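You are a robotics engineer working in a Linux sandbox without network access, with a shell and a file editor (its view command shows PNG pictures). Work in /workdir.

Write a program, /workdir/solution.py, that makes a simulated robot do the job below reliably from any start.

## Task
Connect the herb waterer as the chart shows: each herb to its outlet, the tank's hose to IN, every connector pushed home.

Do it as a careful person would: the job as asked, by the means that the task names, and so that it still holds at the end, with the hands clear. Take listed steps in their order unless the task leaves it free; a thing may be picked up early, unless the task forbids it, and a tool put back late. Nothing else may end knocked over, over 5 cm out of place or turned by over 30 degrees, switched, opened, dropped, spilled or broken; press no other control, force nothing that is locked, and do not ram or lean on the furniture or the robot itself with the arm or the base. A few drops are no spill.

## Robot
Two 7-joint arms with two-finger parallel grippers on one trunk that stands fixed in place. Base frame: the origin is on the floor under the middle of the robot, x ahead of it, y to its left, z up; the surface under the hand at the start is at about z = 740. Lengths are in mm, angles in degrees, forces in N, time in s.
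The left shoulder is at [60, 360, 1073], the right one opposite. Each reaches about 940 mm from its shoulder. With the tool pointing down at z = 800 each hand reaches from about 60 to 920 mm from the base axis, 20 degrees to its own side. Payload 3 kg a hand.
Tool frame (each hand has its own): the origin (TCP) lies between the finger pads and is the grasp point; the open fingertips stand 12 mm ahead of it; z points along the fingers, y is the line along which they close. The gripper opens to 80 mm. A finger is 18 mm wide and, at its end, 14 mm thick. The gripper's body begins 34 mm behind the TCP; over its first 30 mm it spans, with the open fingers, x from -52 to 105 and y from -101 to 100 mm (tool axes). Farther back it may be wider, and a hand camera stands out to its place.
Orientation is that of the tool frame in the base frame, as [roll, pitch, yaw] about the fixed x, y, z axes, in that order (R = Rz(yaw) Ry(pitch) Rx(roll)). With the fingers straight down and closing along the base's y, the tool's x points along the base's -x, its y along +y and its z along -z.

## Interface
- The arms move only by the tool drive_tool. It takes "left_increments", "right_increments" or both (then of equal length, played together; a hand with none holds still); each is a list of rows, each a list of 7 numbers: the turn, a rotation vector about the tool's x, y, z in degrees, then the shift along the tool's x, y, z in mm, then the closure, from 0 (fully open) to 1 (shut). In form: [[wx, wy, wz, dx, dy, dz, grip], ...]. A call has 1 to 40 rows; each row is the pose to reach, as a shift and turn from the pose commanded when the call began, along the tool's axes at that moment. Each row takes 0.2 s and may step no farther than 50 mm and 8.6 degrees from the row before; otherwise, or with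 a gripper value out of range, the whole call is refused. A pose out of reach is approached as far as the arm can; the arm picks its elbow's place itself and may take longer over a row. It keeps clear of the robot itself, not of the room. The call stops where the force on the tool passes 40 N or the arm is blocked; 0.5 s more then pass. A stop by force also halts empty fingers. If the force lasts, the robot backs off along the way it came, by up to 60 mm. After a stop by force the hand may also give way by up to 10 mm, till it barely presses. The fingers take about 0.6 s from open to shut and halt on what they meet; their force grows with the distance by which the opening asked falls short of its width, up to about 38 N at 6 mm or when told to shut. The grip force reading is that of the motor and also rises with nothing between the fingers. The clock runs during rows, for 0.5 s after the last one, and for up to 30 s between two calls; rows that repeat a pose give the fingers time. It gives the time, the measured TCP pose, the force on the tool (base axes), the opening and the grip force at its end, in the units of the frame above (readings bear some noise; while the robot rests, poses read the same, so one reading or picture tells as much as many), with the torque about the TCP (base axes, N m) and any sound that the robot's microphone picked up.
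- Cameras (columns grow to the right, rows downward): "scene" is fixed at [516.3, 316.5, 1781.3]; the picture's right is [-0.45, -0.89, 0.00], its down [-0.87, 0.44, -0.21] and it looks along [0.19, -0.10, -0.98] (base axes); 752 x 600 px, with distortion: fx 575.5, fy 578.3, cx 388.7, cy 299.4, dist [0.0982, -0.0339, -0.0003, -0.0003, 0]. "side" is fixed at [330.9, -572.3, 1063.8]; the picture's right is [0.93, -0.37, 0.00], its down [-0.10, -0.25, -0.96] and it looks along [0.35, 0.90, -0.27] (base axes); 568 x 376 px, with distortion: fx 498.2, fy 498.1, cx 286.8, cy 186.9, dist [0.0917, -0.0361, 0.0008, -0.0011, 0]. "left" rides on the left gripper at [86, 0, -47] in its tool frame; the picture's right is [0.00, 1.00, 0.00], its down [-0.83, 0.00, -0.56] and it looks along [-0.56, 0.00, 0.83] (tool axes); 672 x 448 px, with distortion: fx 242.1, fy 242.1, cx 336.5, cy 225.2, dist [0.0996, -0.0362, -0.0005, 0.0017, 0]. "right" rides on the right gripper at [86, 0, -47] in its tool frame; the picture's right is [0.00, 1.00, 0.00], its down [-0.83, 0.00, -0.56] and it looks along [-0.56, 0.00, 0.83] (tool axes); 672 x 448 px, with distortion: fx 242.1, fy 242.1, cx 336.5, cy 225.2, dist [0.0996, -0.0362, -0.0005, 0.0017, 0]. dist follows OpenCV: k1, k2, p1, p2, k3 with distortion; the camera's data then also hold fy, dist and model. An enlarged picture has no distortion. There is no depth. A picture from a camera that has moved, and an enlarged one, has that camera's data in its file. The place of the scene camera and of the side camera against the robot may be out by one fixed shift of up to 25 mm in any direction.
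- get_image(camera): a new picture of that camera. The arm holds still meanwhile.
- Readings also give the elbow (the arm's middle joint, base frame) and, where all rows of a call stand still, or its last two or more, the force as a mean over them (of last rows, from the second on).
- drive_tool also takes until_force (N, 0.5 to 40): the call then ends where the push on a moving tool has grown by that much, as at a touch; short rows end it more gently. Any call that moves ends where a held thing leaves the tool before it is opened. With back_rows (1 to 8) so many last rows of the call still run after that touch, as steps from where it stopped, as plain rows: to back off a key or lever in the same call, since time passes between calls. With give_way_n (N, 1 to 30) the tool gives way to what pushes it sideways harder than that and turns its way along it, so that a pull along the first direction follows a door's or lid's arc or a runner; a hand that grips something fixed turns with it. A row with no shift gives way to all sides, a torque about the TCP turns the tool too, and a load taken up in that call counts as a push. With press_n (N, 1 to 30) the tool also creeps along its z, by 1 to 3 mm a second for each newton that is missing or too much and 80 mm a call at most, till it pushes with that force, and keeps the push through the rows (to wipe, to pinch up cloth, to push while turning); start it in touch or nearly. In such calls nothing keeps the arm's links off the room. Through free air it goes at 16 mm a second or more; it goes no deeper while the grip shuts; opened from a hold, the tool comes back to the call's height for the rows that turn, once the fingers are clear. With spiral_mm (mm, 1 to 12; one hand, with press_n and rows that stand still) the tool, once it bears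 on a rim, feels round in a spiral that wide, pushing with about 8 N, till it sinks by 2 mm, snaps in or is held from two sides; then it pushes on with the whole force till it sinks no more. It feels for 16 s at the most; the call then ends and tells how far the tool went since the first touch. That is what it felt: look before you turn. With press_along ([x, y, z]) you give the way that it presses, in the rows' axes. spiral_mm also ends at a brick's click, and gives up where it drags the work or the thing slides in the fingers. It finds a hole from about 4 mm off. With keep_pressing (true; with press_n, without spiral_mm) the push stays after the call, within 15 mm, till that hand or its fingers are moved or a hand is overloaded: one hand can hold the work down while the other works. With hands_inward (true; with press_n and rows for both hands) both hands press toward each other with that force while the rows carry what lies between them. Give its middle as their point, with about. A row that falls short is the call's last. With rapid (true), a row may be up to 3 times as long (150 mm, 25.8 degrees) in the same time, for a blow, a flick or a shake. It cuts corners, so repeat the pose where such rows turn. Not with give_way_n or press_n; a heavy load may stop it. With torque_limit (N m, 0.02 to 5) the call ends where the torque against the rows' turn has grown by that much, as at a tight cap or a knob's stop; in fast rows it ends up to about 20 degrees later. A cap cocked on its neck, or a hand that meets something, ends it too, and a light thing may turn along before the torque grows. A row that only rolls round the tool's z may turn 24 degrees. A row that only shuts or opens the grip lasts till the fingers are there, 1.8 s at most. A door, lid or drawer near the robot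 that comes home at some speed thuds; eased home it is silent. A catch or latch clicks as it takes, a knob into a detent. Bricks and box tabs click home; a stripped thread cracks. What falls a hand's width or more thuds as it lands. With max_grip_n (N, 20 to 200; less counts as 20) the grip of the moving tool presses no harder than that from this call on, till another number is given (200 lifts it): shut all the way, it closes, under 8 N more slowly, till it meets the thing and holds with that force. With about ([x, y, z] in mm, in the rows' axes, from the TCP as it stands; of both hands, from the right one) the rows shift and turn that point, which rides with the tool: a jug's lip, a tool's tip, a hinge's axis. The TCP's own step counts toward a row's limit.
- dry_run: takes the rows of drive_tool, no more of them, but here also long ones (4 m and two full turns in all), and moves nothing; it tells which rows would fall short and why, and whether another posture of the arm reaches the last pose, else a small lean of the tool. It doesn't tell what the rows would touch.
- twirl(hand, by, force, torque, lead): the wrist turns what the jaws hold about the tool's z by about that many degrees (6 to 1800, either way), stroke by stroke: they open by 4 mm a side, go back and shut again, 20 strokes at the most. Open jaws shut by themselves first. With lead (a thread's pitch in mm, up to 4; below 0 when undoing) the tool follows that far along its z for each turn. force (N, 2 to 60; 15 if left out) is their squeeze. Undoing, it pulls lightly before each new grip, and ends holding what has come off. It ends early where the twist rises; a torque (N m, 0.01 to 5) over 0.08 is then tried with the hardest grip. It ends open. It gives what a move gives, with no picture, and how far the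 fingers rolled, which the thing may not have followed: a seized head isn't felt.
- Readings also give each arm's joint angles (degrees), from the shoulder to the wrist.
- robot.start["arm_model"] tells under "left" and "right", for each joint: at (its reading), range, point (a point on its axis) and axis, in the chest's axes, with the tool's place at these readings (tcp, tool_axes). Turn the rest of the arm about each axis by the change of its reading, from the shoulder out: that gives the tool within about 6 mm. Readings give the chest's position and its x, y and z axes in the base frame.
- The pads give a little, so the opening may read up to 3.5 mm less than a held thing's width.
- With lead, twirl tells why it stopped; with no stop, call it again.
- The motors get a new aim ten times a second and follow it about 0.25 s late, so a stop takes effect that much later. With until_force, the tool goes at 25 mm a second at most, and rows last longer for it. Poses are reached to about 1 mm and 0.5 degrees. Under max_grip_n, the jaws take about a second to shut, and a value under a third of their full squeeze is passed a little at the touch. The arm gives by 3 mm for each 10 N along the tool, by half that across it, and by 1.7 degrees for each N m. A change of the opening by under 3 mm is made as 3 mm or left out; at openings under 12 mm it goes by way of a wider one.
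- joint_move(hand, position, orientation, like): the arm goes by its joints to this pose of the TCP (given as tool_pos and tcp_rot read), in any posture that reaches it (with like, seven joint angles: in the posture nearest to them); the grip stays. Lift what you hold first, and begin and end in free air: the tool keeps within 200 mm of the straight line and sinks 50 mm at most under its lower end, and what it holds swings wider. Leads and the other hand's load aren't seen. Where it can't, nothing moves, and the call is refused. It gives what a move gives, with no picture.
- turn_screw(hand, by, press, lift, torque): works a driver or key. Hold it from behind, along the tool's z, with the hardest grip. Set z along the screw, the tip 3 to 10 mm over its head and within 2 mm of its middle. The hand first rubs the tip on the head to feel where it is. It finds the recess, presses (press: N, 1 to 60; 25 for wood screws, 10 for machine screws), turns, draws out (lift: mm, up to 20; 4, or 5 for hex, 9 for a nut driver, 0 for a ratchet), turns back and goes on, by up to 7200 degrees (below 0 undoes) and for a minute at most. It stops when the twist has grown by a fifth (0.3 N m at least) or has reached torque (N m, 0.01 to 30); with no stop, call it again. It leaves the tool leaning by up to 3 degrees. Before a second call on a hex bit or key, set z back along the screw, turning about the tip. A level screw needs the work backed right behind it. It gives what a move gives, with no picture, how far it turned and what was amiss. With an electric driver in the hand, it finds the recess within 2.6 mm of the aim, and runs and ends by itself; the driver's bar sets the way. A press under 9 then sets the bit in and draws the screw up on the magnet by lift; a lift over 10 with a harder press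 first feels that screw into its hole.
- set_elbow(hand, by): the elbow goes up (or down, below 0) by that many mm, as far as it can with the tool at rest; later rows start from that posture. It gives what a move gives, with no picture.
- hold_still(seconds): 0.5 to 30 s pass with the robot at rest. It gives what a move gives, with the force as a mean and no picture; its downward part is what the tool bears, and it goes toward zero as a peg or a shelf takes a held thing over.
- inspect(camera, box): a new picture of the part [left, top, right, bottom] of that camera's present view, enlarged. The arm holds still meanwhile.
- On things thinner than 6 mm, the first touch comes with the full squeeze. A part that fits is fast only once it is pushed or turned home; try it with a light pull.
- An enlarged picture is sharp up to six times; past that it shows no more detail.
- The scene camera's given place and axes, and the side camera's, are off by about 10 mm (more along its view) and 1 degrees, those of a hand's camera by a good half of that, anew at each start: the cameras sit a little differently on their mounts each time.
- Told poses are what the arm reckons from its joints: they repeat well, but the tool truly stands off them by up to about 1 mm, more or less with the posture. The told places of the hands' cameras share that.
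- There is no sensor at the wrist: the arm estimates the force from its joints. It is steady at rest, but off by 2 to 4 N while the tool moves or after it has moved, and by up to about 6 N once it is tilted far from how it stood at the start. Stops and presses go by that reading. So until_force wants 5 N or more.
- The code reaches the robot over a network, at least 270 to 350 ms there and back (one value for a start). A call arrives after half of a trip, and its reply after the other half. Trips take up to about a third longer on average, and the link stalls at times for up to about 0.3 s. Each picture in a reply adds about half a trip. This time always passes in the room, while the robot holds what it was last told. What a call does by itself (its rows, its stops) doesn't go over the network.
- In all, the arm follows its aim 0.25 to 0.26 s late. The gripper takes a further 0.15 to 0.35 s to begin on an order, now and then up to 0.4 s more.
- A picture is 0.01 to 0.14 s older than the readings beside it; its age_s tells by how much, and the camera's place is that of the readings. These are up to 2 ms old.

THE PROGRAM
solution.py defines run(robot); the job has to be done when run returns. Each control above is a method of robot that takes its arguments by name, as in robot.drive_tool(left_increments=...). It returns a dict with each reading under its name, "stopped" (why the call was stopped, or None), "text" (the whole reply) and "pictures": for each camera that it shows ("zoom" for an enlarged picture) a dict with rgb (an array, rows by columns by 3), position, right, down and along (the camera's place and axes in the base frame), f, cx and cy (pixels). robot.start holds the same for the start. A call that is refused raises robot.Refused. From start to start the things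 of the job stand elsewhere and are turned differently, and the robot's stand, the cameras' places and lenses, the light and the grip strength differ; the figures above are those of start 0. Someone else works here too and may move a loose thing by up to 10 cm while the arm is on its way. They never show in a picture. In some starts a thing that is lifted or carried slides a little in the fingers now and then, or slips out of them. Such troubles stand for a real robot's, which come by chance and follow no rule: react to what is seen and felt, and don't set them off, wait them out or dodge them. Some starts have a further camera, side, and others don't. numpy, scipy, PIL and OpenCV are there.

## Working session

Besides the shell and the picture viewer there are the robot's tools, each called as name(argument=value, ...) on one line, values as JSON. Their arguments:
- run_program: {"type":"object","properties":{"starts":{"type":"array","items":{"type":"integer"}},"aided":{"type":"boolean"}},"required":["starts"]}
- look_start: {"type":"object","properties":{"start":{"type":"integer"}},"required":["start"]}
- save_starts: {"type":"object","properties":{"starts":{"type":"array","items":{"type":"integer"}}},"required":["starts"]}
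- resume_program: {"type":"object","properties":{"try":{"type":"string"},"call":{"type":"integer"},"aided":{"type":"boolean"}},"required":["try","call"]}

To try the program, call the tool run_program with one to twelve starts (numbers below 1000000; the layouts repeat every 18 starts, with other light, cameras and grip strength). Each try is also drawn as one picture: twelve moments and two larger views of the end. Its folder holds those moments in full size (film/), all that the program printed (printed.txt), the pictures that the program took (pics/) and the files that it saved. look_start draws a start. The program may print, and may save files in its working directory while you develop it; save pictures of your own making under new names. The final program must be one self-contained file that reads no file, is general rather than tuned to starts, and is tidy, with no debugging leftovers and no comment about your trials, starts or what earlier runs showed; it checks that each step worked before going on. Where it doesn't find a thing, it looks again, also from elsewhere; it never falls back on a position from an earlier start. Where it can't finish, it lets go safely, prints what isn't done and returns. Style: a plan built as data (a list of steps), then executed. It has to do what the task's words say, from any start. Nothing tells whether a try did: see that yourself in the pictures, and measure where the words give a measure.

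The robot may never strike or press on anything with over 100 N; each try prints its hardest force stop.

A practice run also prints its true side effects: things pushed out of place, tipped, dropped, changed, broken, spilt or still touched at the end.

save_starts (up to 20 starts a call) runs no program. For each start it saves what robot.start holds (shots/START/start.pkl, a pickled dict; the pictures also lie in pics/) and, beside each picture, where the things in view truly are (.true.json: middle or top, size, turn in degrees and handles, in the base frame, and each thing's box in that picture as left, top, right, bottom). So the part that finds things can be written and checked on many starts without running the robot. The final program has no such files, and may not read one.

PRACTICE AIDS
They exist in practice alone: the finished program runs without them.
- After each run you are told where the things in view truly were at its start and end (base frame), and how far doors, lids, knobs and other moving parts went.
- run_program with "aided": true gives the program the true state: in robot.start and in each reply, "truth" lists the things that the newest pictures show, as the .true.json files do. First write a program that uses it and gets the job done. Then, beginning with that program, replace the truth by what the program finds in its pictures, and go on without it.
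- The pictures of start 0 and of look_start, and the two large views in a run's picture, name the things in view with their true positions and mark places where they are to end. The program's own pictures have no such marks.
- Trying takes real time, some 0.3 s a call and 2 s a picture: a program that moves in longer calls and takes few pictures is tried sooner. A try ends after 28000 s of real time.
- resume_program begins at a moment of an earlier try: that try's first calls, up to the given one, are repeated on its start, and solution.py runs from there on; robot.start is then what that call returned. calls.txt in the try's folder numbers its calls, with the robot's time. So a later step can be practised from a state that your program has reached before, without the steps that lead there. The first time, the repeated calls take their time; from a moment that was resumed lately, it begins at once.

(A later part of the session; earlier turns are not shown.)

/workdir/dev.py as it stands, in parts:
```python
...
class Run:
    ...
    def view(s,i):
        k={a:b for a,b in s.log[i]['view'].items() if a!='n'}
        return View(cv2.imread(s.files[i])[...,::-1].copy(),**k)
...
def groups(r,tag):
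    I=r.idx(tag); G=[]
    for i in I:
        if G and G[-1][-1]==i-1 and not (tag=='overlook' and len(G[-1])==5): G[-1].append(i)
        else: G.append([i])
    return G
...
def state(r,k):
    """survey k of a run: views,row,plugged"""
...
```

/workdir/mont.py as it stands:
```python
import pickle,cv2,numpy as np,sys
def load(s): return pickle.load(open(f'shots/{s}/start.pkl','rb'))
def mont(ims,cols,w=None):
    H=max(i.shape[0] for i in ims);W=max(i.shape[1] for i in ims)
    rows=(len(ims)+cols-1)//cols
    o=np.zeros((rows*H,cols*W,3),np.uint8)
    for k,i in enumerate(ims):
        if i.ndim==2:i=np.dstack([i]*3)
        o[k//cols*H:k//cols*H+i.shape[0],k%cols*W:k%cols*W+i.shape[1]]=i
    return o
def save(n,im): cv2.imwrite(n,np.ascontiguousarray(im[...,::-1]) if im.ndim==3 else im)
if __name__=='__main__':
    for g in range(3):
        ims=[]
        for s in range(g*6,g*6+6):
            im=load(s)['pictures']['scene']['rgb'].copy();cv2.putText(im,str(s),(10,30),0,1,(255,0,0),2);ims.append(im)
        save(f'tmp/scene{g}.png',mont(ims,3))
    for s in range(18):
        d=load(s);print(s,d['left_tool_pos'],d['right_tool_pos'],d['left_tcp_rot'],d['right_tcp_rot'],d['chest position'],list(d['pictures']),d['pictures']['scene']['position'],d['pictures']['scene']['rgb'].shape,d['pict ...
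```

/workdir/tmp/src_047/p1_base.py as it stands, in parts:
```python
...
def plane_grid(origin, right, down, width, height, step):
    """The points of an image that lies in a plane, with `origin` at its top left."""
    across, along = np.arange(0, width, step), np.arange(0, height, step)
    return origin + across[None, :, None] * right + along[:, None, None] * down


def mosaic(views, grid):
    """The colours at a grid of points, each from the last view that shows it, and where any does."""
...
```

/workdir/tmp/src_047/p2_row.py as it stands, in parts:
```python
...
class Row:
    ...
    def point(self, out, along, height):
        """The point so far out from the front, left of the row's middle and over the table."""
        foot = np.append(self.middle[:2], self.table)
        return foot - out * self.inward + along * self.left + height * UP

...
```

run_program(starts=[253,254,255,256,257,258,259,260,261,262,263,264], aided=true)

```text
start 253: the program ran to its end; ended at 1059 s after 525 calls; force stops 1, the hardest at 40 N; side effects: none; picture: runs/047_start253/film.png
truly, at the start (base frame, mm): black tube middle [446.0, 61.0, 743.0]; green connector middle [464.0, 357.0, 748.0], turned 152.0 degrees; green connector middle [428.0, -235.0, 748.0], turned 168.0 degrees; black tube middle [470.0, 293.0, 744.0]; green connector middle [479.0, 589.0, 748.0], turned 160.0 degrees; green connector middle [418.0, 2.0, 748.0], turned -106.0 degrees; black tube middle [503.0, 90.0, 744.0]; green connector middle [499.0, 386.0, 748.0], turned 171.0 degrees; green connector middle [504.0, -206.0, 748.0], turned 165.0 degrees; black tube middle [498.0, 150.0, 743.0]; green connector middle [545.0, 442.0, 748.0], turned 161.0 degrees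; green connector middle [474.0, -144.0, 748.0], turned 168.0 degrees; black tube middle [579.0, 90.0, 743.0]; green connector middle [599.0, 386.0, 748.0], turned 164.0 degrees; green connector middle [560.0, -206.0, 748.0], turned 172.0 degrees; blue hose middle [609.0, -146.0, 745.0]
truly, at the end (base frame, mm): black tube middle [556.0, 160.0, 762.0]; green connector middle [668.0, 287.0, 780.0], turned 19.0 degrees; green connector middle [668.0, 199.0, 780.0], turned 108.0 degrees; black tube middle [556.0, 179.0, 760.0]; green connector middle [668.0, 387.0, 780.0], turned -79.0 degrees; green connector middle [668.0, 48.0, 780.0], turned -154.0 degrees; black tube middle [546.0, 295.0, 759.0]; green connector middle [668.0, 487.0, 780.0], turned -13.0 degrees; green connector middle [668.0, 124.0, 780.0], turned -102.0 degrees; black tube middle [539.0, 58.0, 759.0]; green connector middle [668.0, 86.0, 780.0], turned -43.0 degrees; green connector middle [668.0, -85.0, 780.0], turned 170.0 degrees; black tube middle [538.0, -13.0, 754.0]; green connector middle [668.0, 162.0, 780.0], turned -33.0 degrees; green connector middle [668.0, -185.0, 780.0], turned -155.0 degrees; blue hose middle [585.0, -158.0, 753.0]
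All connectors are home.

start 254: the program ran to its end; ended at 1166 s after 578 calls; force stops 0; side effects: none; picture: runs/047_start254/film.png
truly, at the start (base frame, mm): black tube middle [428.0, 185.0, 743.0]; green connector middle [424.0, 482.0, 748.0], turned 169.0 degrees; green connector middle [433.0, -112.0, 748.0], turned 176.0 degrees; black tube middle [477.0, 204.0, 743.0]; green connector middle [477.0, 501.0, 748.0], turned 168.0 degrees; green connector middle [476.0, -92.0, 748.0], turned 175.0 degrees; black tube middle [526.0, 146.0, 743.0]; green connector middle [513.0, 442.0, 748.0], turned 158.0 degrees; green connector middle [540.0, -151.0, 748.0], turned 160.0 degrees; black tube middle [558.0, 305.0, 743.0]; green connector middle [572.0, 602.0, 748.0], turned 151.0 degrees; green connector middle [546.0, 9.0, 748.0], turned 172.0 degrees; black tube middle [593.0, 166.0, 743.0]; green connector middle [637.0, 456.0, 748.0], turned 133.0 degrees; green connector middle [593.0, -130.0, 748.0], turned 171.0 degrees; blue hose middle [612.0, -94.0, 745.0]
truly, at the end (base frame, mm): black tube middle [541.0, 362.0, 756.0]; green connector middle [667.0, 545.0, 779.0], turned 6.0 degrees; green connector middle [667.0, 174.0, 780.0], turned 158.0 degrees; black tube middle [542.0, 107.0, 758.0]; green connector middle [668.0, 136.0, 780.0], turned 44.0 degrees; green connector middle [667.0, -36.0, 780.0], turned -178.0 degrees; black tube middle [538.0, 281.0, 756.0]; green connector middle [668.0, 445.0, 780.0], turned 23.0 degrees; green connector middle [668.0, 98.0, 780.0], turned -173.0 degrees; black tube middle [518.0, 284.0, 758.0]; green connector middle [668.0, 345.0, 780.0], turned -62.0 degrees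; green connector middle [667.0, 250.0, 780.0], turned 86.0 degrees; black tube middle [548.0, 65.0, 756.0]; green connector middle [667.0, 212.0, 780.0], turned -47.0 degrees; green connector middle [668.0, -135.0, 780.0], turned -156.0 degrees; blue hose middle [582.0, -106.0, 752.0]
All connectors are home.

start 255: the program ran to its end; ended at 1028 s after 515 calls; force stops 1, the hardest at 40 N; side effects: none; picture: runs/047_start255/film.png
truly, at the start (base frame, mm): black tube middle [436.0, 13.0, 743.0]; green connector middle [437.0, 310.0, 748.0], turned 168.0 degrees; green connector middle [434.0, -283.0, 748.0], turned 175.0 degrees; black tube middle [466.0, 93.0, 743.0]; green connector middle [444.0, 389.0, 748.0], turned 172.0 degrees; green connector middle [488.0, -203.0, 748.0], turned 180.0 degrees; black tube middle [525.0, -70.0, 743.0]; green connector middle [502.0, 226.0, 748.0], turned 145.0 degrees; green connector middle [554.0, -366.0, 748.0], turned 166.0 degrees; black tube middle [533.0, 90.0, 743.0]; green connector middle [505.0, 385.0, 748.0], turned 164.0 degrees; green connector middle [554.0, -207.0, 748.0], turned 179.0 degrees; black tube middle [614.0, 82.0, 743.0]; green connector middle [626.0, 378.0, 748.0], turned 158.0 degrees; green connector middle [601.0, -215.0, 748.0], turned 103.0 degrees; blue hose middle [601.0, -236.0, 746.0]
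truly, at the end (base frame, mm): black tube middle [515.0, 135.0, 758.0]; green connector middle [668.0, 185.0, 780.0], turned 50.0 degrees; green connector middle [668.0, 99.0, 780.0], turned 179.0 degrees; black tube middle [517.0, -106.0, 757.0]; green connector middle [668.0, -15.0, 780.0], turned 35.0 degrees; green connector middle [668.0, -185.0, 779.0], turned -166.0 degrees; black tube middle [537.0, -111.0, 757.0]; green connector middle [667.0, 61.0, 780.0], turned 2.0 degrees; green connector middle [668.0, -285.0, 780.0], turned 166.0 degrees; black tube middle [535.0, 116.0, 756.0]; green connector middle [668.0, 285.0, 780.0], turned -25.0 degrees; green connector middle [667.0, -52.0, 780.0], turned 164.0 degrees; black tube middle [541.0, 203.0, 755.0]; green connector middle [668.0, 385.0, 780.0], turned -25.0 degrees; green connector middle [668.0, 23.0, 780.0], turned 170.0 degrees; blue hose middle [579.0, -251.0, 754.0]
All connectors are home.

start 256: the program ran to its end; ended at 1050 s after 547 calls; force stops 4, the hardest at 40 N; side effects: none; picture: runs/047_start256/film.png
truly, at the start (base frame, mm): black tube middle [427.0, 126.0, 743.0]; green connector middle [425.0, 423.0, 748.0], turned 169.0 degrees; green connector middle [430.0, -171.0, 748.0], turned 176.0 degrees; black tube middle [472.0, 74.0, 743.0]; green connector middle [468.0, 371.0, 748.0], turned 168.0 degrees; green connector middle [476.0, -223.0, 748.0], turned 176.0 degrees; black tube middle [542.0, 78.0, 744.0]; green connector middle [639.0, 351.0, 748.0], turned -118.0 degrees; green connector middle [522.0, -215.0, 748.0], turned 169.0 degrees; black tube middle [516.0, 158.0, 744.0]; green connector middle [500.0, 454.0, 748.0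], turned 173.0 degrees; green connector middle [539.0, -136.0, 748.0], turned 42.0 degrees; black tube middle [576.0, 98.0, 743.0]; green connector middle [586.0, 395.0, 748.0], turned 173.0 degrees; green connector middle [565.0, -198.0, 748.0], turned 166.0 degrees; blue hose middle [627.0, -141.0, 745.0]
truly, at the end (base frame, mm): black tube middle [534.0, 50.0, 758.0]; green connector middle [667.0, 87.0, 780.0], turned 1.0 degrees; green connector middle [668.0, -86.0, 780.0], turned -150.0 degrees; black tube middle [516.0, 255.0, 757.0]; green connector middle [668.0, 298.0, 780.0], turned -78.0 degrees; green connector middle [667.0, 200.0, 780.0], turned -178.0 degrees; black tube middle [569.0, 220.0, 763.0]; green connector middle [667.0, 398.0, 780.0], turned 29.0 degrees; green connector middle [667.0, 49.0, 780.0], turned 88.0 degrees; black tube middle [549.0, 294.0, 757.0]; green connector middle [667.0, 498.0, 779.0], turned -44.0 degrees; green connector middle [667.0, 124.0, 780.0], turned -88.0 degrees; black tube middle [584.0, 34.0, 767.0]; green connector middle [667.0, 163.0, 780.0], turned -79.0 degrees; green connector middle [667.0, -185.0, 780.0], turned -120.0 degrees; blue hose middle [586.0, -153.0, 752.0]
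All connectors are home.

start 257: the program ran to its end; ended at 1156 s after 582 calls; force stops 0; side effects: none; picture: runs/047_start257/film.png
truly, at the start (base frame, mm): black tube middle [453.0, 43.0, 743.0]; green connector middle [442.0, 340.0, 748.0], turned 172.0 degrees; green connector middle [463.0, -253.0, 748.0], turned 179.0 degrees; black tube middle [475.0, 126.0, 743.0]; green connector middle [457.0, 421.0, 748.0], turned 162.0 degrees; green connector middle [540.0, -160.0, 748.0], turned -68.0 degrees; black tube middle [514.0, 49.0, 743.0]; green connector middle [503.0, 346.0, 748.0], turned 155.0 degrees; green connector middle [525.0, -247.0, 748.0], turned 175.0 degrees; black tube middle [595.0, 134.0, 743.0]; green connector middle [616.0, 427.0, 748.0], turned 0.0 degrees; green connector middle [602.0, -159.0, 748.0], turned -173.0 degrees; black tube middle [609.0, 200.0, 745.0]; green connector middle [605.0, 497.0, 748.0], turned -1.0 degrees; green connector middle [602.0, -96.0, 748.0], turned 177.0 degrees; blue hose middle [633.0, -189.0, 745.0]
truly, at the end (base frame, mm): black tube middle [550.0, 18.0, 759.0]; green connector middle [667.0, 36.0, 780.0], turned 34.0 degrees; green connector middle [668.0, -135.0, 780.0], turned -143.0 degrees; black tube middle [543.0, 270.0, 758.0]; green connector middle [668.0, 435.0, 780.0], turned -13.0 degrees; green connector middle [668.0, 74.0, 780.0], turned -99.0 degrees; black tube middle [556.0, -24.0, 759.0]; green connector middle [667.0, 112.0, 780.0], turned 9.0 degrees; green connector middle [667.0, -235.0, 780.0], turned -171.0 degrees; black tube middle [545.0, 178.0, 755.0]; green connector middle [668.0, 335.0, 780.0], turned 17.0 degrees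; green connector middle [668.0, -3.0, 780.0], turned 134.0 degrees; black tube middle [537.0, 230.0, 760.0]; green connector middle [668.0, 235.0, 780.0], turned -89.0 degrees; green connector middle [667.0, 149.0, 780.0], turned -88.0 degrees; blue hose middle [591.0, -205.0, 753.0]
All connectors are home.

start 258: the program ran to its end; ended at 1127 s after 572 calls; force stops 1, the hardest at 40 N; side effects: none; picture: runs/047_start258/film.png
truly, at the start (base frame, mm): black tube middle [425.0, 253.0, 743.0]; green connector middle [427.0, 550.0, 748.0], turned 168.0 degrees; green connector middle [423.0, -44.0, 748.0], turned 175.0 degrees; black tube middle [507.0, 299.0, 744.0]; green connector middle [503.0, 595.0, 748.0], turned 138.0 degrees; green connector middle [475.0, 10.0, 748.0], turned -112.0 degrees; black tube middle [491.0, 202.0, 743.0]; green connector middle [463.0, 495.0, 748.0], turned 164.0 degrees; green connector middle [526.0, -90.0, 748.0], turned 170.0 degrees; black tube middle [555.0, 298.0, 743.0]; green connector middle [567.0, 594.0, 748.0], turned 156.0 degrees; green connector middle [543.0, 1.0, 748.0], turned 170.0 degrees; black tube middle [602.0, 189.0, 743.0]; green connector middle [628.0, 485.0, 748.0], turned 163.0 degrees; green connector middle [576.0, -106.0, 748.0], turned 171.0 degrees; blue hose middle [619.0, -35.0, 745.0]
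truly, at the end (base frame, mm): black tube middle [545.0, 293.0, 761.0]; green connector middle [668.0, 394.0, 780.0], turned -90.0 degrees; green connector middle [668.0, 300.0, 780.0], turned -90.0 degrees; black tube middle [544.0, 307.0, 758.0]; green connector middle [668.0, 493.0, 780.0], turned 38.0 degrees; green connector middle [668.0, 148.0, 780.0], turned -118.0 degrees; black tube middle [553.0, 389.0, 756.0]; green connector middle [668.0, 593.0, 780.0], turned 14.0 degrees; green connector middle [668.0, 225.0, 780.0], turned 177.0 degrees; black tube middle [550.0, 165.0, 764.0]; green connector middle [668.0, 187.0, 780.0], turned -99.0 degrees; green connector middle [668.0, 15.0, 780.0], turned -158.0 degrees; black tube middle [537.0, 92.0, 756.0]; green connector middle [668.0, 262.0, 780.0], turned -35.0 degrees; green connector middle [668.0, -85.0, 780.0], turned -176.0 degrees; blue hose middle [581.0, -50.0, 752.0]
pot 4 to outlet 4 (from the left): the left hand's opening of 0.0 mm shows a bad grip
All connectors are home.

start 259: the program ran to its end; ended at 1056 s after 542 calls; force stops 0; side effects: none; picture: runs/047_start259/film.png
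truly, at the start (base frame, mm): black tube middle [439.0, -22.0, 743.0]; green connector middle [450.0, 274.0, 748.0], turned 166.0 degrees; green connector middle [428.0, -319.0, 748.0], turned 173.0 degrees; black tube middle [489.0, 147.0, 743.0]; green connector middle [484.0, 444.0, 748.0], turned 168.0 degrees; green connector middle [494.0, -150.0, 748.0], turned 176.0 degrees; black tube middle [592.0, -32.0, 744.0]; green connector middle [660.0, 255.0, 748.0], turned -107.0 degrees; green connector middle [556.0, -326.0, 748.0], turned 161.0 degrees; black tube middle [593.0, 125.0, 743.0]; green connector middle [636.0, 419.0, 748.0], turned 133.0 degrees; green connector middle [552.0, -169.0, 748.0], turned 92.0 degrees; black tube middle [599.0, 59.0, 745.0]; green connector middle [647.0, 351.0, 748.0], turned 143.0 degrees; green connector middle [507.0, -219.0, 749.0], turned -120.0 degrees; blue hose middle [612.0, -189.0, 745.0]
truly, at the end (base frame, mm): black tube middle [516.0, 191.0, 757.0]; green connector middle [668.0, 235.0, 780.0], turned 39.0 degrees; green connector middle [668.0, 149.0, 780.0], turned 157.0 degrees; black tube middle [520.0, -33.0, 757.0]; green connector middle [668.0, 36.0, 780.0], turned -50.0 degrees; green connector middle [668.0, -135.0, 779.0], turned -179.0 degrees; black tube middle [538.0, -56.0, 757.0]; green connector middle [668.0, 112.0, 779.0], turned -88.0 degrees; green connector middle [668.0, -235.0, 780.0], turned -136.0 degrees; black tube middle [559.0, 228.0, 756.0]; green connector middle [668.0, 435.0, 780.0], turned -24.0 degrees; green connector middle [668.0, 73.0, 780.0], turned 94.0 degrees; black tube middle [537.0, 182.0, 756.0]; green connector middle [668.0, 335.0, 779.0], turned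 0.0 degrees; green connector middle [668.0, -2.0, 780.0], turned 177.0 degrees; blue hose middle [584.0, -203.0, 753.0]
pot 1 to outlet 3 (from the left): the socket is not in sight
All connectors are home.

start 260: the program ran to its end; ended at 1107 s after 567 calls; force stops 2, the hardest at 40 N; side effects: none; picture: runs/047_start260/film.png
truly, at the start (base frame, mm): black tube middle [554.0, 168.0, 743.0]; green connector middle [531.0, 464.0, 748.0], turned 171.0 degrees; green connector middle [578.0, -127.0, 748.0], turned 180.0 degrees; black tube middle [617.0, 350.0, 743.0]; green connector middle [642.0, 645.0, 748.0], turned 160.0 degrees; green connector middle [589.0, 54.0, 748.0], turned 167.0 degrees; black tube middle [624.0, 204.0, 744.0]; green connector middle [604.0, 499.0, 748.0], turned -78.0 degrees; green connector middle [628.0, -93.0, 748.0], turned 172.0 degrees; black tube middle [648.0, 266.0, 743.0]; green connector middle [651.0, 563.0, 748.0], turned 166.0 degrees; green connector middle [645.0, -31.0, 748.0], turned 175.0 degrees; black tube middle [700.0, 204.0, 743.0]; green connector middle [707.0, 501.0, 748.0], turned 168.0 degrees; green connector middle [693.0, -93.0, 748.0], turned 174.0 degrees; blue hose middle [716.0, -49.0, 745.0]
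truly, at the end (base frame, mm): black tube middle [618.0, 98.0, 757.0]; green connector middle [768.0, 186.0, 780.0], turned 35.0 degrees; green connector middle [768.0, 14.0, 780.0], turned 164.0 degrees; black tube middle [643.0, 342.0, 760.0]; green connector middle [768.0, 500.0, 780.0], turned -17.0 degrees; green connector middle [768.0, 148.0, 780.0], turned -142.0 degrees; black tube middle [623.0, 310.0, 759.0]; green connector middle [768.0, 399.0, 780.0], turned 36.0 degrees; green connector middle [768.0, 300.0, 780.0], turned -125.0 degrees; black tube middle [644.0, 406.0, 757.0]; green connector middle [768.0, 599.0, 780.0], turned -27.0 degrees; green connector middle [768.0, 224.0, 780.0], turned -92.0 degrees; black tube middle [638.0, 92.0, 755.0]; green connector middle [768.0, 262.0, 780.0], turned 3.0 degrees; green connector middle [768.0, -85.0, 780.0], turned 165.0 degrees; blue hose middle [692.0, -61.0, 752.0]
pot 3 to outlet 1 (from the left): the socket is not in sight
All connectors are home.

start 261: the program ran to its end; ended at 1086 s after 525 calls; force stops 1, the hardest at 40 N; side effects: none; picture: runs/047_start261/film.png
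truly, at the start (base frame, mm): black tube middle [335.0, -6.0, 743.0]; green connector middle [339.0, 291.0, 748.0], turned 167.0 degrees; green connector middle [331.0, -303.0, 748.0], turned 175.0 degrees; black tube middle [437.0, 196.0, 743.0]; green connector middle [492.0, 485.0, 748.0], turned 176.0 degrees; green connector middle [379.0, -94.0, 748.0], turned 165.0 degrees; black tube middle [430.0, -27.0, 744.0]; green connector middle [408.0, 266.0, 748.0], turned -76.0 degrees; green connector middle [429.0, -324.0, 748.0], turned 172.0 degrees; black tube middle [465.0, 98.0, 744.0]; green connector middle [439.0, 390.0, 748.0], turned -73.0 degrees; green connector middle [464.0, -198.0, 748.0], turned -180.0 degrees; black tube middle [489.0, 26.0, 743.0]; green connector middle [492.0, 323.0, 748.0], turned 166.0 degrees; green connector middle [486.0, -270.0, 748.0], turned 175.0 degrees; blue hose middle [518.0, -244.0, 745.0]
truly, at the end (base frame, mm): black tube middle [417.0, -99.0, 758.0]; green connector middle [568.0, -15.0, 780.0], turned -60.0 degrees; green connector middle [567.0, -185.0, 780.0], turned 94.0 degrees; black tube middle [436.0, 123.0, 760.0]; green connector middle [568.0, 292.0, 780.0], turned 10.0 degrees; green connector middle [568.0, -53.0, 780.0], turned 156.0 degrees; black tube middle [419.0, 119.0, 758.0]; green connector middle [568.0, 192.0, 780.0], turned 11.0 degrees; green connector middle [568.0, 98.0, 780.0], turned 75.0 degrees; black tube middle [443.0, 202.0, 755.0]; green connector middle [568.0, 392.0, 780.0], turned 12.0 degrees; green connector middle [568.0, 22.0, 780.0], turned 160.0 degrees; black tube middle [437.0, -106.0, 756.0]; green connector middle [568.0, 60.0, 780.0], turned -56.0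 degrees; green connector middle [567.0, -285.0, 780.0], turned -161.0 degrees; blue hose middle [488.0, -258.0, 753.0]
All connectors are home.

start 262: the program ran to its end; ended at 1031 s after 516 calls; force stops 0; side effects: none; picture: runs/047_start262/film.png
truly, at the start (base frame, mm): black tube middle [442.0, 133.0, 743.0]; green connector middle [448.0, 429.0, 748.0], turned 148.0 degrees; green connector middle [437.0, -164.0, 748.0], turned 169.0 degrees; black tube middle [480.0, 289.0, 744.0]; green connector middle [466.0, 583.0, 748.0], turned 82.0 degrees; green connector middle [550.0, 6.0, 748.0], turned -151.0 degrees; black tube middle [491.0, 83.0, 743.0]; green connector middle [516.0, 377.0, 748.0], turned 172.0 degrees; green connector middle [475.0, -212.0, 748.0], turned 172.0 degrees; black tube middle [588.0, 217.0, 743.0]; green connector middle [622.0, 512.0, 748.0], turned 151.0 degrees; green connector middle [553.0, -77.0, 748.0], turned 144.0 degrees; black tube middle [603.0, 62.0, 743.0]; green connector middle [637.0, 356.0, 748.0], turned 155.0 degrees; green connector middle [568.0, -233.0, 748.0], turned 168.0 degrees; blue hose middle [605.0, -104.0, 745.0]
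truly, at the end (base frame, mm): black tube middle [518.0, 45.0, 757.0]; green connector middle [668.0, 135.0, 780.0], turned -48.0 degrees; green connector middle [668.0, -35.0, 780.0], turned -107.0 degrees; black tube middle [536.0, 264.0, 756.0]; green connector middle [668.0, 439.0, 780.0], turned 33.0 degrees; green connector middle [668.0, 97.0, 780.0], turned 174.0 degrees; black tube middle [516.0, 297.0, 758.0]; green connector middle [667.0, 339.0, 780.0], turned 7.0 degrees; green connector middle [668.0, 249.0, 780.0], turned -179.0 degrees; black tube middle [542.0, 356.0, 756.0]; green connector middle [668.0, 539.0, 780.0], turned 36.0 degrees; green connector middle [668.0, 173.0, 780.0], turned -134.0 degrees; black tube middle [541.0, 41.0, 758.0]; green connector middle [668.0, 211.0, 780.0], turned -79.0 degrees; green connector middle [668.0, -136.0, 780.0], turned -175.0 degrees; blue hose middle [588.0, -113.0, 752.0]
pot 1 to outlet 3 (from the left): the left hand's opening of 3.5 mm shows a bad grip
All connectors are home.

start 263: the program ran to its end; ended at 1108 s after 538 calls; force stops 4, the hardest at 41 N; side effects: none; picture: runs/047_start263/film.png
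truly, at the start (base frame, mm): black tube middle [564.0, 51.0, 743.0]; green connector middle [547.0, 347.0, 748.0], turned 166.0 degrees; green connector middle [582.0, -245.0, 748.0], turned 179.0 degrees; black tube middle [572.0, 176.0, 744.0]; green connector middle [573.0, 473.0, 748.0], turned 163.0 degrees; green connector middle [562.0, -120.0, 748.0], turned -96.0 degrees; black tube middle [608.0, -26.0, 744.0]; green connector middle [639.0, 269.0, 748.0], turned -66.0 degrees; green connector middle [588.0, -322.0, 748.0], turned 172.0 degrees; black tube middle [620.0, 160.0, 743.0]; green connector middle [612.0, 451.0, 748.0], turned 144.0 degrees; green connector middle [642.0, -129.0, 748.0], turned 159.0 degrees; black tube middle [695.0, 71.0, 743.0]; green connector middle [703.0, 367.0, 748.0], turned 166.0 degrees; green connector middle [686.0, -226.0, 748.0], turned 174.0 degrees; blue hose middle [699.0, -182.0, 745.0]
truly, at the end (base frame, mm): black tube middle [631.0, 149.0, 761.0]; green connector middle [768.0, 245.0, 780.0], turned 44.0 degrees; green connector middle [768.0, 148.0, 780.0], turned -156.0 degrees; black tube middle [638.0, 161.0, 759.0]; green connector middle [768.0, 345.0, 780.0], turned -15.0 degrees; green connector middle [768.0, -3.0, 780.0], turned -167.0 degrees; black tube middle [620.0, -33.0, 758.0]; green connector middle [768.0, 35.0, 780.0], turned -85.0 degrees; green connector middle [768.0, -135.0, 780.0], turned -177.0 degrees; black tube middle [643.0, 257.0, 755.0]; green connector middle [768.0, 445.0, 780.0], turned -12.0 degrees; green connector middle [768.0, 73.0, 780.0], turned 167.0 degrees; black tube middle [637.0, -62.0, 755.0]; green connector middle [768.0, 111.0, 780.0], turned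 -14.0 degrees; green connector middle [767.0, -235.0, 780.0], turned 127.0 degrees; blue hose middle [678.0, -196.0, 752.0]
All connectors are home.

start 264: the program ran to its end; ended at 1056 s after 544 calls; force stops 0; side effects: none; picture: runs/047_start264/film.png
truly, at the start (base frame, mm): black tube middle [538.0, -29.0, 743.0]; green connector middle [549.0, 268.0, 748.0], turned 166.0 degrees; green connector middle [528.0, -325.0, 748.0], turned 174.0 degrees; black tube middle [577.0, 132.0, 743.0]; green connector middle [564.0, 428.0, 748.0], turned 171.0 degrees; green connector middle [589.0, -165.0, 748.0], turned 178.0 degrees; black tube middle [712.0, -58.0, 743.0]; green connector middle [745.0, 237.0, 748.0], turned 162.0 degrees; green connector middle [679.0, -353.0, 748.0], turned 169.0 degrees; black tube middle [660.0, 114.0, 744.0]; green connector middle [679.0, 410.0, 748.0], turned -2.0 degrees; green connector middle [643.0, -183.0, 748.0], turned 179.0 degrees; black tube middle [668.0, 0.0, 743.0]; green connector middle [699.0, 295.0, 748.0], turned 158.0 degrees; green connector middle [639.0, -295.0, 748.0], turned 167.0 degrees; blue hose middle [734.0, -244.0, 745.0]
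truly, at the end (base frame, mm): black tube middle [665.0, 54.0, 765.0]; green connector middle [768.0, 189.0, 780.0], turned 33.0 degrees; green connector middle [768.0, 99.0, 780.0], turned 168.0 degrees; black tube middle [649.0, 182.0, 763.0]; green connector middle [767.0, 389.0, 780.0], turned 18.0 degrees; green connector middle [768.0, 24.0, 780.0], turned 154.0 degrees; black tube middle [637.0, -111.0, 757.0]; green connector middle [768.0, 61.0, 780.0], turned -28.0 degrees; green connector middle [767.0, -285.0, 780.0], turned -178.0 degrees; black tube middle [628.0, -61.0, 758.0]; green connector middle [768.0, -14.0, 780.0], turned 6.0 degrees; green connector middle [767.0, -185.0, 780.0], turned 157.0 degrees; black tube middle [637.0, 113.0, 754.0]; green connector middle [767.0, 289.0, 780.0], turned 27.0 degrees; green connector middle [768.0, -52.0, 780.0], turned 154.0 degrees; blue hose middle [691.0, -257.0, 752.0]
All connectors are home.
```

```bash
cd /workdir; python chk.py 047 | awk '{print $2}' | sort | uniq -c; cat chk.py; for s in 259 260; do grep -B6 -A5 "not in sight" runs/047_start$s/events.txt | grep -v ORDER | cut -c1-150; done; grep -h "passed its limit" runs/04[67]_*/trace.txt | awk '{print $3}' | sort | uniq -c; python - <<'EOF'
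from dev import *
import re
ims=[]
for s in (259,260):
    r=Run(f'047_start{s}')
    l=[l for l in open(r.d+'/events.txt') if 'not in sight' in l][0]; p=int(re.search(r' p(\d+)',l)[1])
    ims+=[r.view(i).rgb[::-1,::-1] for i in (p-2,p-1)]
    G=groups(r,'overlook'); k=next(k for k,g in enumerate(G) if g[0]>=p)
    v,row,pl=state(r,k); ims.append(cv2.resize(mosaic(v,plane_grid(row.point(-100,540,3),-row.left,-row.inward,1000,420,1.0))[0],(672,282)))
save('tmp/a.png',mont(ims,3))
EOF
```

```text
     12 True
# pairs check from the last truth in a dev log
import pickle,sys,glob,numpy as np
for d in sorted(x for a in sys.argv[1:] for x in glob.glob('runs/'+a+'*')):
    L=pickle.load(open(d+'/log.pkl','rb')); S=L['log'][-1]['sockets']
    T=[e['truth'] for e in L['log'] if e['tag']=='overlook' and e['truth']][-5]
    out=[]
    for i,t in enumerate(T):
        if t['name']=='black tube':
            cs=[np.array(c['centre']) for c in T[i+1:i+3] if c['name']=='green connector']
            out.append(tuple(sorted(int(np.abs(S[:,1]-c[1]).argmin()) if abs(c[2]-780)<3 else -1 for c in cs)))
    print(d,sorted(out)==[(0,5),(1,7),(2,3),(4,10),(6,9)] or sorted(out))
[432 p167 t844] MOVE pot 1 to outlet 3 5 [ 146.9 -138.1    7.6] 269 90 [90] 1 280.00
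[432 p167 t844] rake [ 131.4 -134.1   19.5] right
[444 p172 t865] MOVE pot 1 to outlet 3 5 [ 176.5 -139.9    7.6] 263 90 [90] 1 280.00
[450 p174 t879] close [ 176.5 -141.2    8.3] 262.72 -1.06 0.91 0.89
[454 p174 t886] gripped left [ 175.8 -133.    16.3] [-97.2  27.9  -0.1] F[ 1.3 -1.4  0. ] o14.1
[455 p174 t890] carry 135.00 0
[460 p176 t902] PRINT pot 1 to outlet 3 (from the left): the socket is not in sight
[471 p181 t917] MOVE pot 1 to outlet 3 5 [95.9 34.9  7.6] 33 90 [90] 1 280.00
[476 p183 t927] close [104.5  30.2  28.5] 32.91 -8.18 0.87 0.88
[480 p183 t934] gripped left [110.5  26.5  41.9] [33.2 27.9  0.3] F[ 0.1 -2.4  0.7] o13.3
[481 p183 t937] carry 135.00 0
[486 p185 t947] box [-1.9 -0.5  0.4] 0.16
[436 p166 t854] gap -0.40 [-0.3 -0.5  0. ]
[442 p171 t857] MOVE pot 3 to outlet 1 2 [208.2 261.5   7.6] 95 90 [90] 2 280.00
[447 p173 t867] close [210.1 261.8   8.3] 94.03 -0.37 0.91 0.88
[451 p173 t875] gripped left [209.3 254.8  20.7] [94.2 28.3  0.2] F[ 1.4 -1.4 -0.9] o13.9
[452 p173 t878] carry 135.00 0
[457 p175 t891] PRINT pot 3 to outlet 1 (from the left): the socket is not in sight
[468 p180 t906] MOVE pot 3 to outlet 1 2 [110.4 152.2   7.6] 13 90 [90] 2 281.00
[473 p182 t917] close [111.1 152.9   9.1] 13.97 -3.69 0.91 0.91
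[477 p182 t924] gripped left [119.6 150.9  17.4] [14.  28.1 -0.1] F[ 1.9 -0.5  1.5] o14.2
[478 p182 t928] carry 135.00 0
      1 play<glide<plug<advance<connect
      3 play<glide<push_tank_back<look_round<connect
      1 shift<push<plug<advance<connect
      1 shift<push<seat<is_home<execute
     18 shift<push<shove<push_box_back<look_round
```

View /workdir/tmp/a.png

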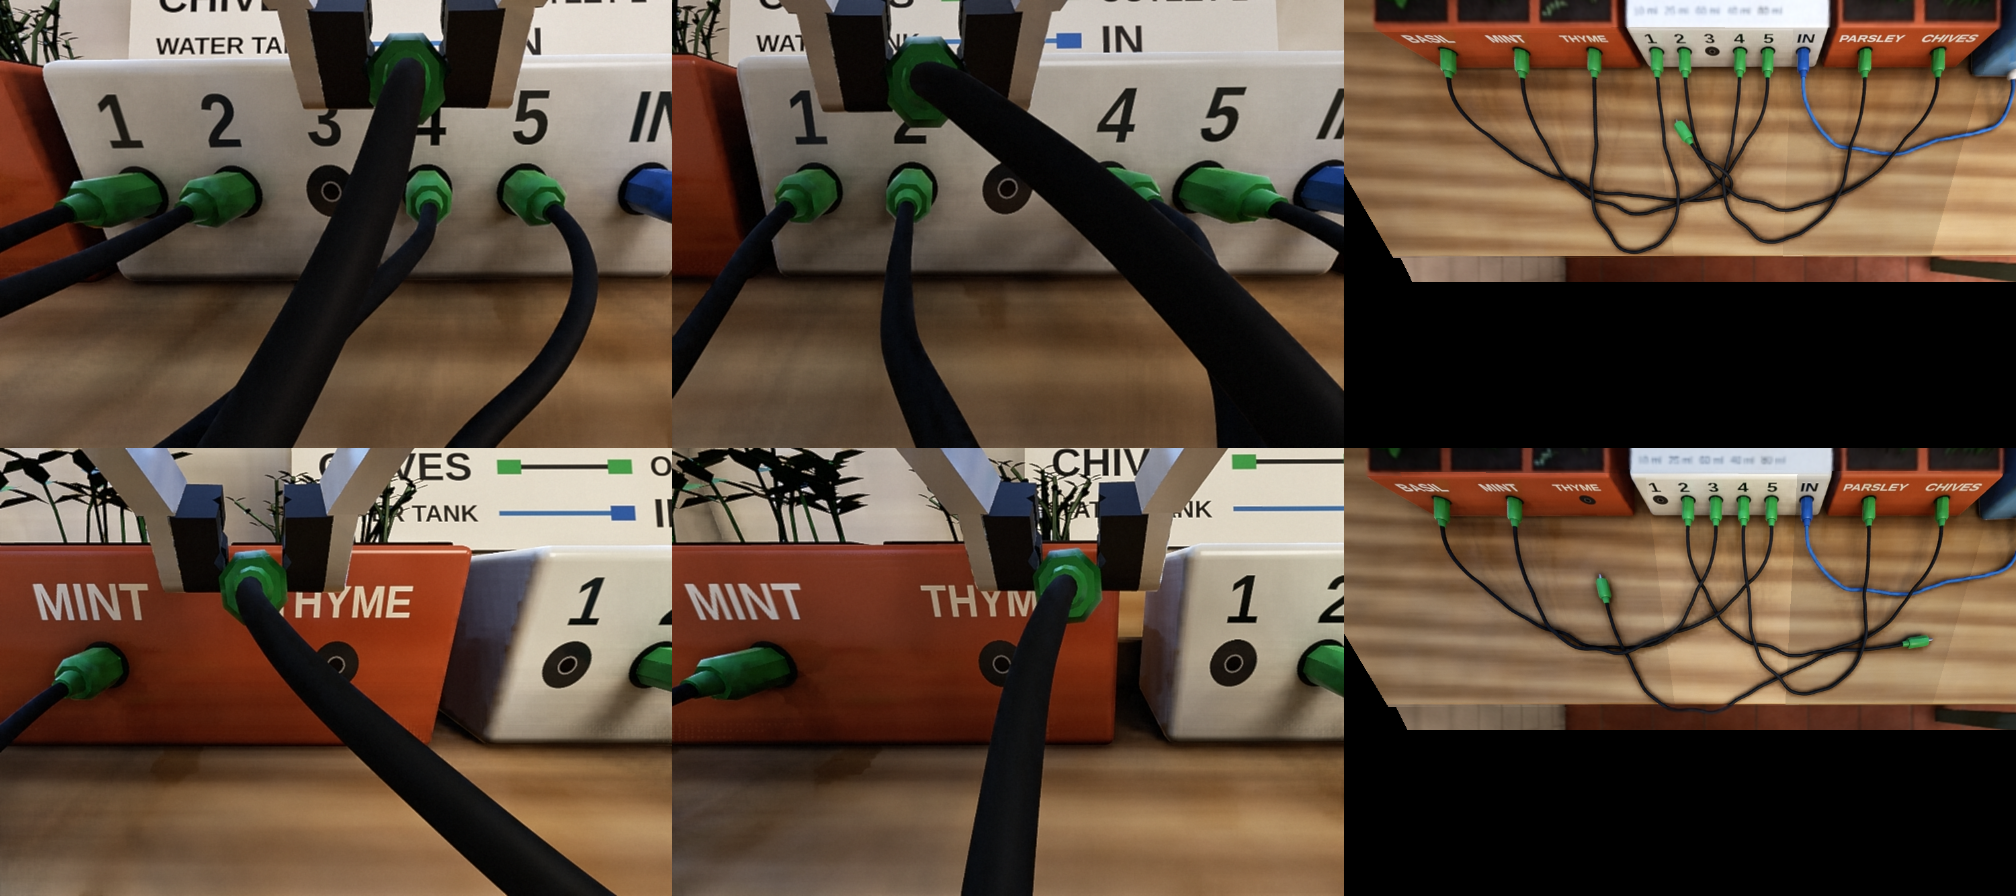

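```bash
cd /workdir; grep -B2 -A2 -E "play<glide<(plug|push_tank_back)<.*passed its limit" runs/04[67]_*/trace.txt | sed -E 's/runs\/(.{12})\/trace.txt/\1 /; s/J\[.*E\[[^]]*\]//' | cut -c1-230; grep -H " tank " runs/04[4-7]_*/events.txt | grep -v MOVE | cut -c6-150
```

```text
046_start245 -133 t253.9 play<glide<tow<carry<sight right [715.7, -203.1, 818.2] [179.7, 28.9, 179.7] F[-1.2, -2.9, -0.6] o14.1  None right joints allow a turn about the tool's z of: [150.0, -280.0] stops so far: 3, the hardest at
046_start245 -135 t257.9 play<glide<tow<sight<plug right [716.8, -266.9, 818.8] [-179.4, 28.3, -179.1] F[-0.2, -0.1, 0.0] o14.1  None right joints allow a turn about the tool's z of: [160.0, -280.0] stops so far: 3, the hardest at
046_start245 :138 t261.2 play<glide<plug<advance<connect right [741.1, -232.3, 801.5] [-179.3, 27.3, 180.0] F[0.1, -0.8, 1.1] o14.1  stopped in row 8 (right hand): the force on the tool passed its limit at 40 N (the readings are f
046_start245 -139 t262.8 play<glide<move<settle<plug right [744.1, -235.5, 789.7] [-179.9, 27.4, 179.9] F[-2.1, -0.5, 3.8] o14.1  None right joints allow a turn about the tool's z of: [150.0, -270.0] stops so far: 4, the hardest a
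046_start245 -140 t264.3 play<settle<plug<advance<connect right [744.6, -235.5, 789.5] [-179.8, 27.1, 179.5] F[-5.8, 0.6, 4.1] o14.1  None right joints allow a turn about the tool's z of: [150.0, -270.0] stops so far: 4, the harde
--
046_start248 -59 t99.2 play<glide<move<fly<push_tank_back right [489.7, -366.0, 834.4] [179.6, 39.2, 179.8] F[0.3, 0.5, 0.6] o0.0  None right joints allow a turn about the tool's z of: [270.0, -150.0]
046_start248 -60 t101.5 play<glide<push_tank_back<look_round<connect right [516.3, -365.2, 784.8] [-179.6, 38.9, -179.7] F[-0.8, 0.7, -0.6] o0.0  None right joints allow a turn about the tool's z of: [260.0, -140.0]
046_start248 :61 t104.0 play<glide<push_tank_back<look_round<connect right [534.5, -366.0, 786.4] [-179.2, 38.9, -179.9] F[-3.2, 1.4, -1.0] o9.8  stopped in row 8 (right hand): the force on the tool passed its limit at 40 N (the r
046_start248 -62 t106.0 play<glide<push_tank_back<look_round<connect right [495.2, -366.7, 806.7] [-179.3, 38.9, -179.9] F[1.2, 1.4, 0.6] o0.0  None right joints allow a turn about the tool's z of: [260.0, -150.0] stops so far: 1,
046_start248 -63 t107.9 play<glide<rise<fly<overlook right [494.6, -366.4, 909.4] [-179.3, 38.9, -179.8] F[0.1, 1.1, 0.6] o0.0  None right joints allow a turn about the tool's z of: [270.0, -150.0] stops so far: 1, the hardest at 
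--
047_start255 -58 t92.7 play<glide<move<fly<push_tank_back right [599.8, -408.7, 834.9] [-179.6, 39.0, -179.7] F[0.8, 1.0, 0.1] o0.0  None right joints allow a turn about the tool's z of: [130.0, -210.0]
047_start255 -59 t94.0 play<glide<push_tank_back<look_round<connect right [606.2, -408.6, 824.8] [179.8, 38.8, -180.0] F[0.7, 0.2, 0.8] o0.0  None right hand out of reach, approached as far as the arm can: row 2 (row 2: joint 6 at
047_start255 :60 t97.8 play<glide<push_tank_back<look_round<connect right [640.2, -409.6, 795.0] [-179.8, 39.1, 179.7] F[1.3, 0.2, 0.5] o10.0  stopped in row 15 (right hand): the force on the tool passed its limit at 40 N (the rea
047_start255 -61 t99.1 play<glide<push_tank_back<look_round<connect right [631.6, -409.5, 801.3] [-179.8, 39.1, 179.7] F[1.9, -0.5, 0.8] o0.0  None right hand out of reach, approached as far as the arm can: row 2 (row 2: joint 6 a
047_start255 -62 t100.9 play<glide<rise<fly<overlook right [631.0, -409.4, 910.1] [-179.8, 39.1, 179.7] F[1.3, 1.8, 0.2] o0.0  None right joints allow a turn about the tool's z of: [200.0, -270.0] stops so far: 1, the hardest at 4
--
047_start263 -60 t100.0 play<glide<move<fly<push_tank_back right [666.2, -362.5, 834.5] [179.6, 39.2, 179.9] F[0.1, -0.6, -0.1] o0.0  None right joints allow a turn about the tool's z of: [170.0, -260.0]
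047_start263 -61 t102.3 play<glide<push_tank_back<look_round<connect right [694.3, -362.4, 784.9] [-179.8, 38.9, -179.8] F[1.7, -0.5, -0.2] o0.0  None right joints allow a turn about the tool's z of: [170.0, -260.0]
047_start263 :62 t105.5 play<glide<push_tank_back<look_round<connect right [730.0, -363.1, 786.4] [-179.6, 38.9, 179.8] F[-0.2, -1.0, 0.9] o0.0  stopped in row 12 (right hand): the force on the tool passed its limit at 40 N (the r
047_start263 -63 t107.7 play<glide<push_tank_back<look_round<connect right [689.8, -363.4, 806.5] [-179.6, 38.8, 179.9] F[0.2, 1.3, -0.6] o0.0  None right joints allow a turn about the tool's z of: [180.0, -270.0] stops so far: 1,
047_start263 -64 t109.5 play<glide<rise<fly<overlook right [689.4, -363.0, 910.1] [-179.6, 38.8, 179.9] F[0.1, -0.7, -0.4] o0.0  None right joints allow a turn about the tool's z of: [210.0, -300.0] stops so far: 1, the hardest at
044_start236/events.txt:[74 p36 t131] tank 2.00 right [  33.5 -455.9   46.4] [ 0.2 38.7  0.2] F[-8.1 -1.2  5.5] o0.0
044_start237/events.txt:[60 p31 t103] tank 3.00 right [  43.7 -447.5   56.6] [-0.1 39.  -0.1] F[ 1.1  1.2 -0.1] o0.0
046_start245/events.txt:[61 p31 t98] tank 34.00 right [  69.5 -450.3   45.8] [-0.4 38.8 -0.3] F[1.3 0.7 0.8] o0.0
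046_start248/events.txt:[61 p31 t104] tank 14.00 right [  45.6 -453.    46.6] [-0.4 38.9 -0.6] F[-3.2  1.4 -1. ] o9.8
046_start250/events.txt:[197 p80 t404] tank 1.00 right [  33.7 -455.9   47.4] [-0.2 39.1 -0.2] F[-11.9   1.4   7.2] o0.0
047_start255/events.txt:[60 p31 t98] tank 4.00 right [  40.  -446.6   55. ] [-0.4 39.1 -0.2] F[1.3 0.2 0.5] o10.0
047_start263/events.txt:[62 p31 t106] tank 34.00 right [  50.1 -452.2   46.2] [-0.5 38.9 -0.3] F[-0.2 -1.   0.9] o0.0
```

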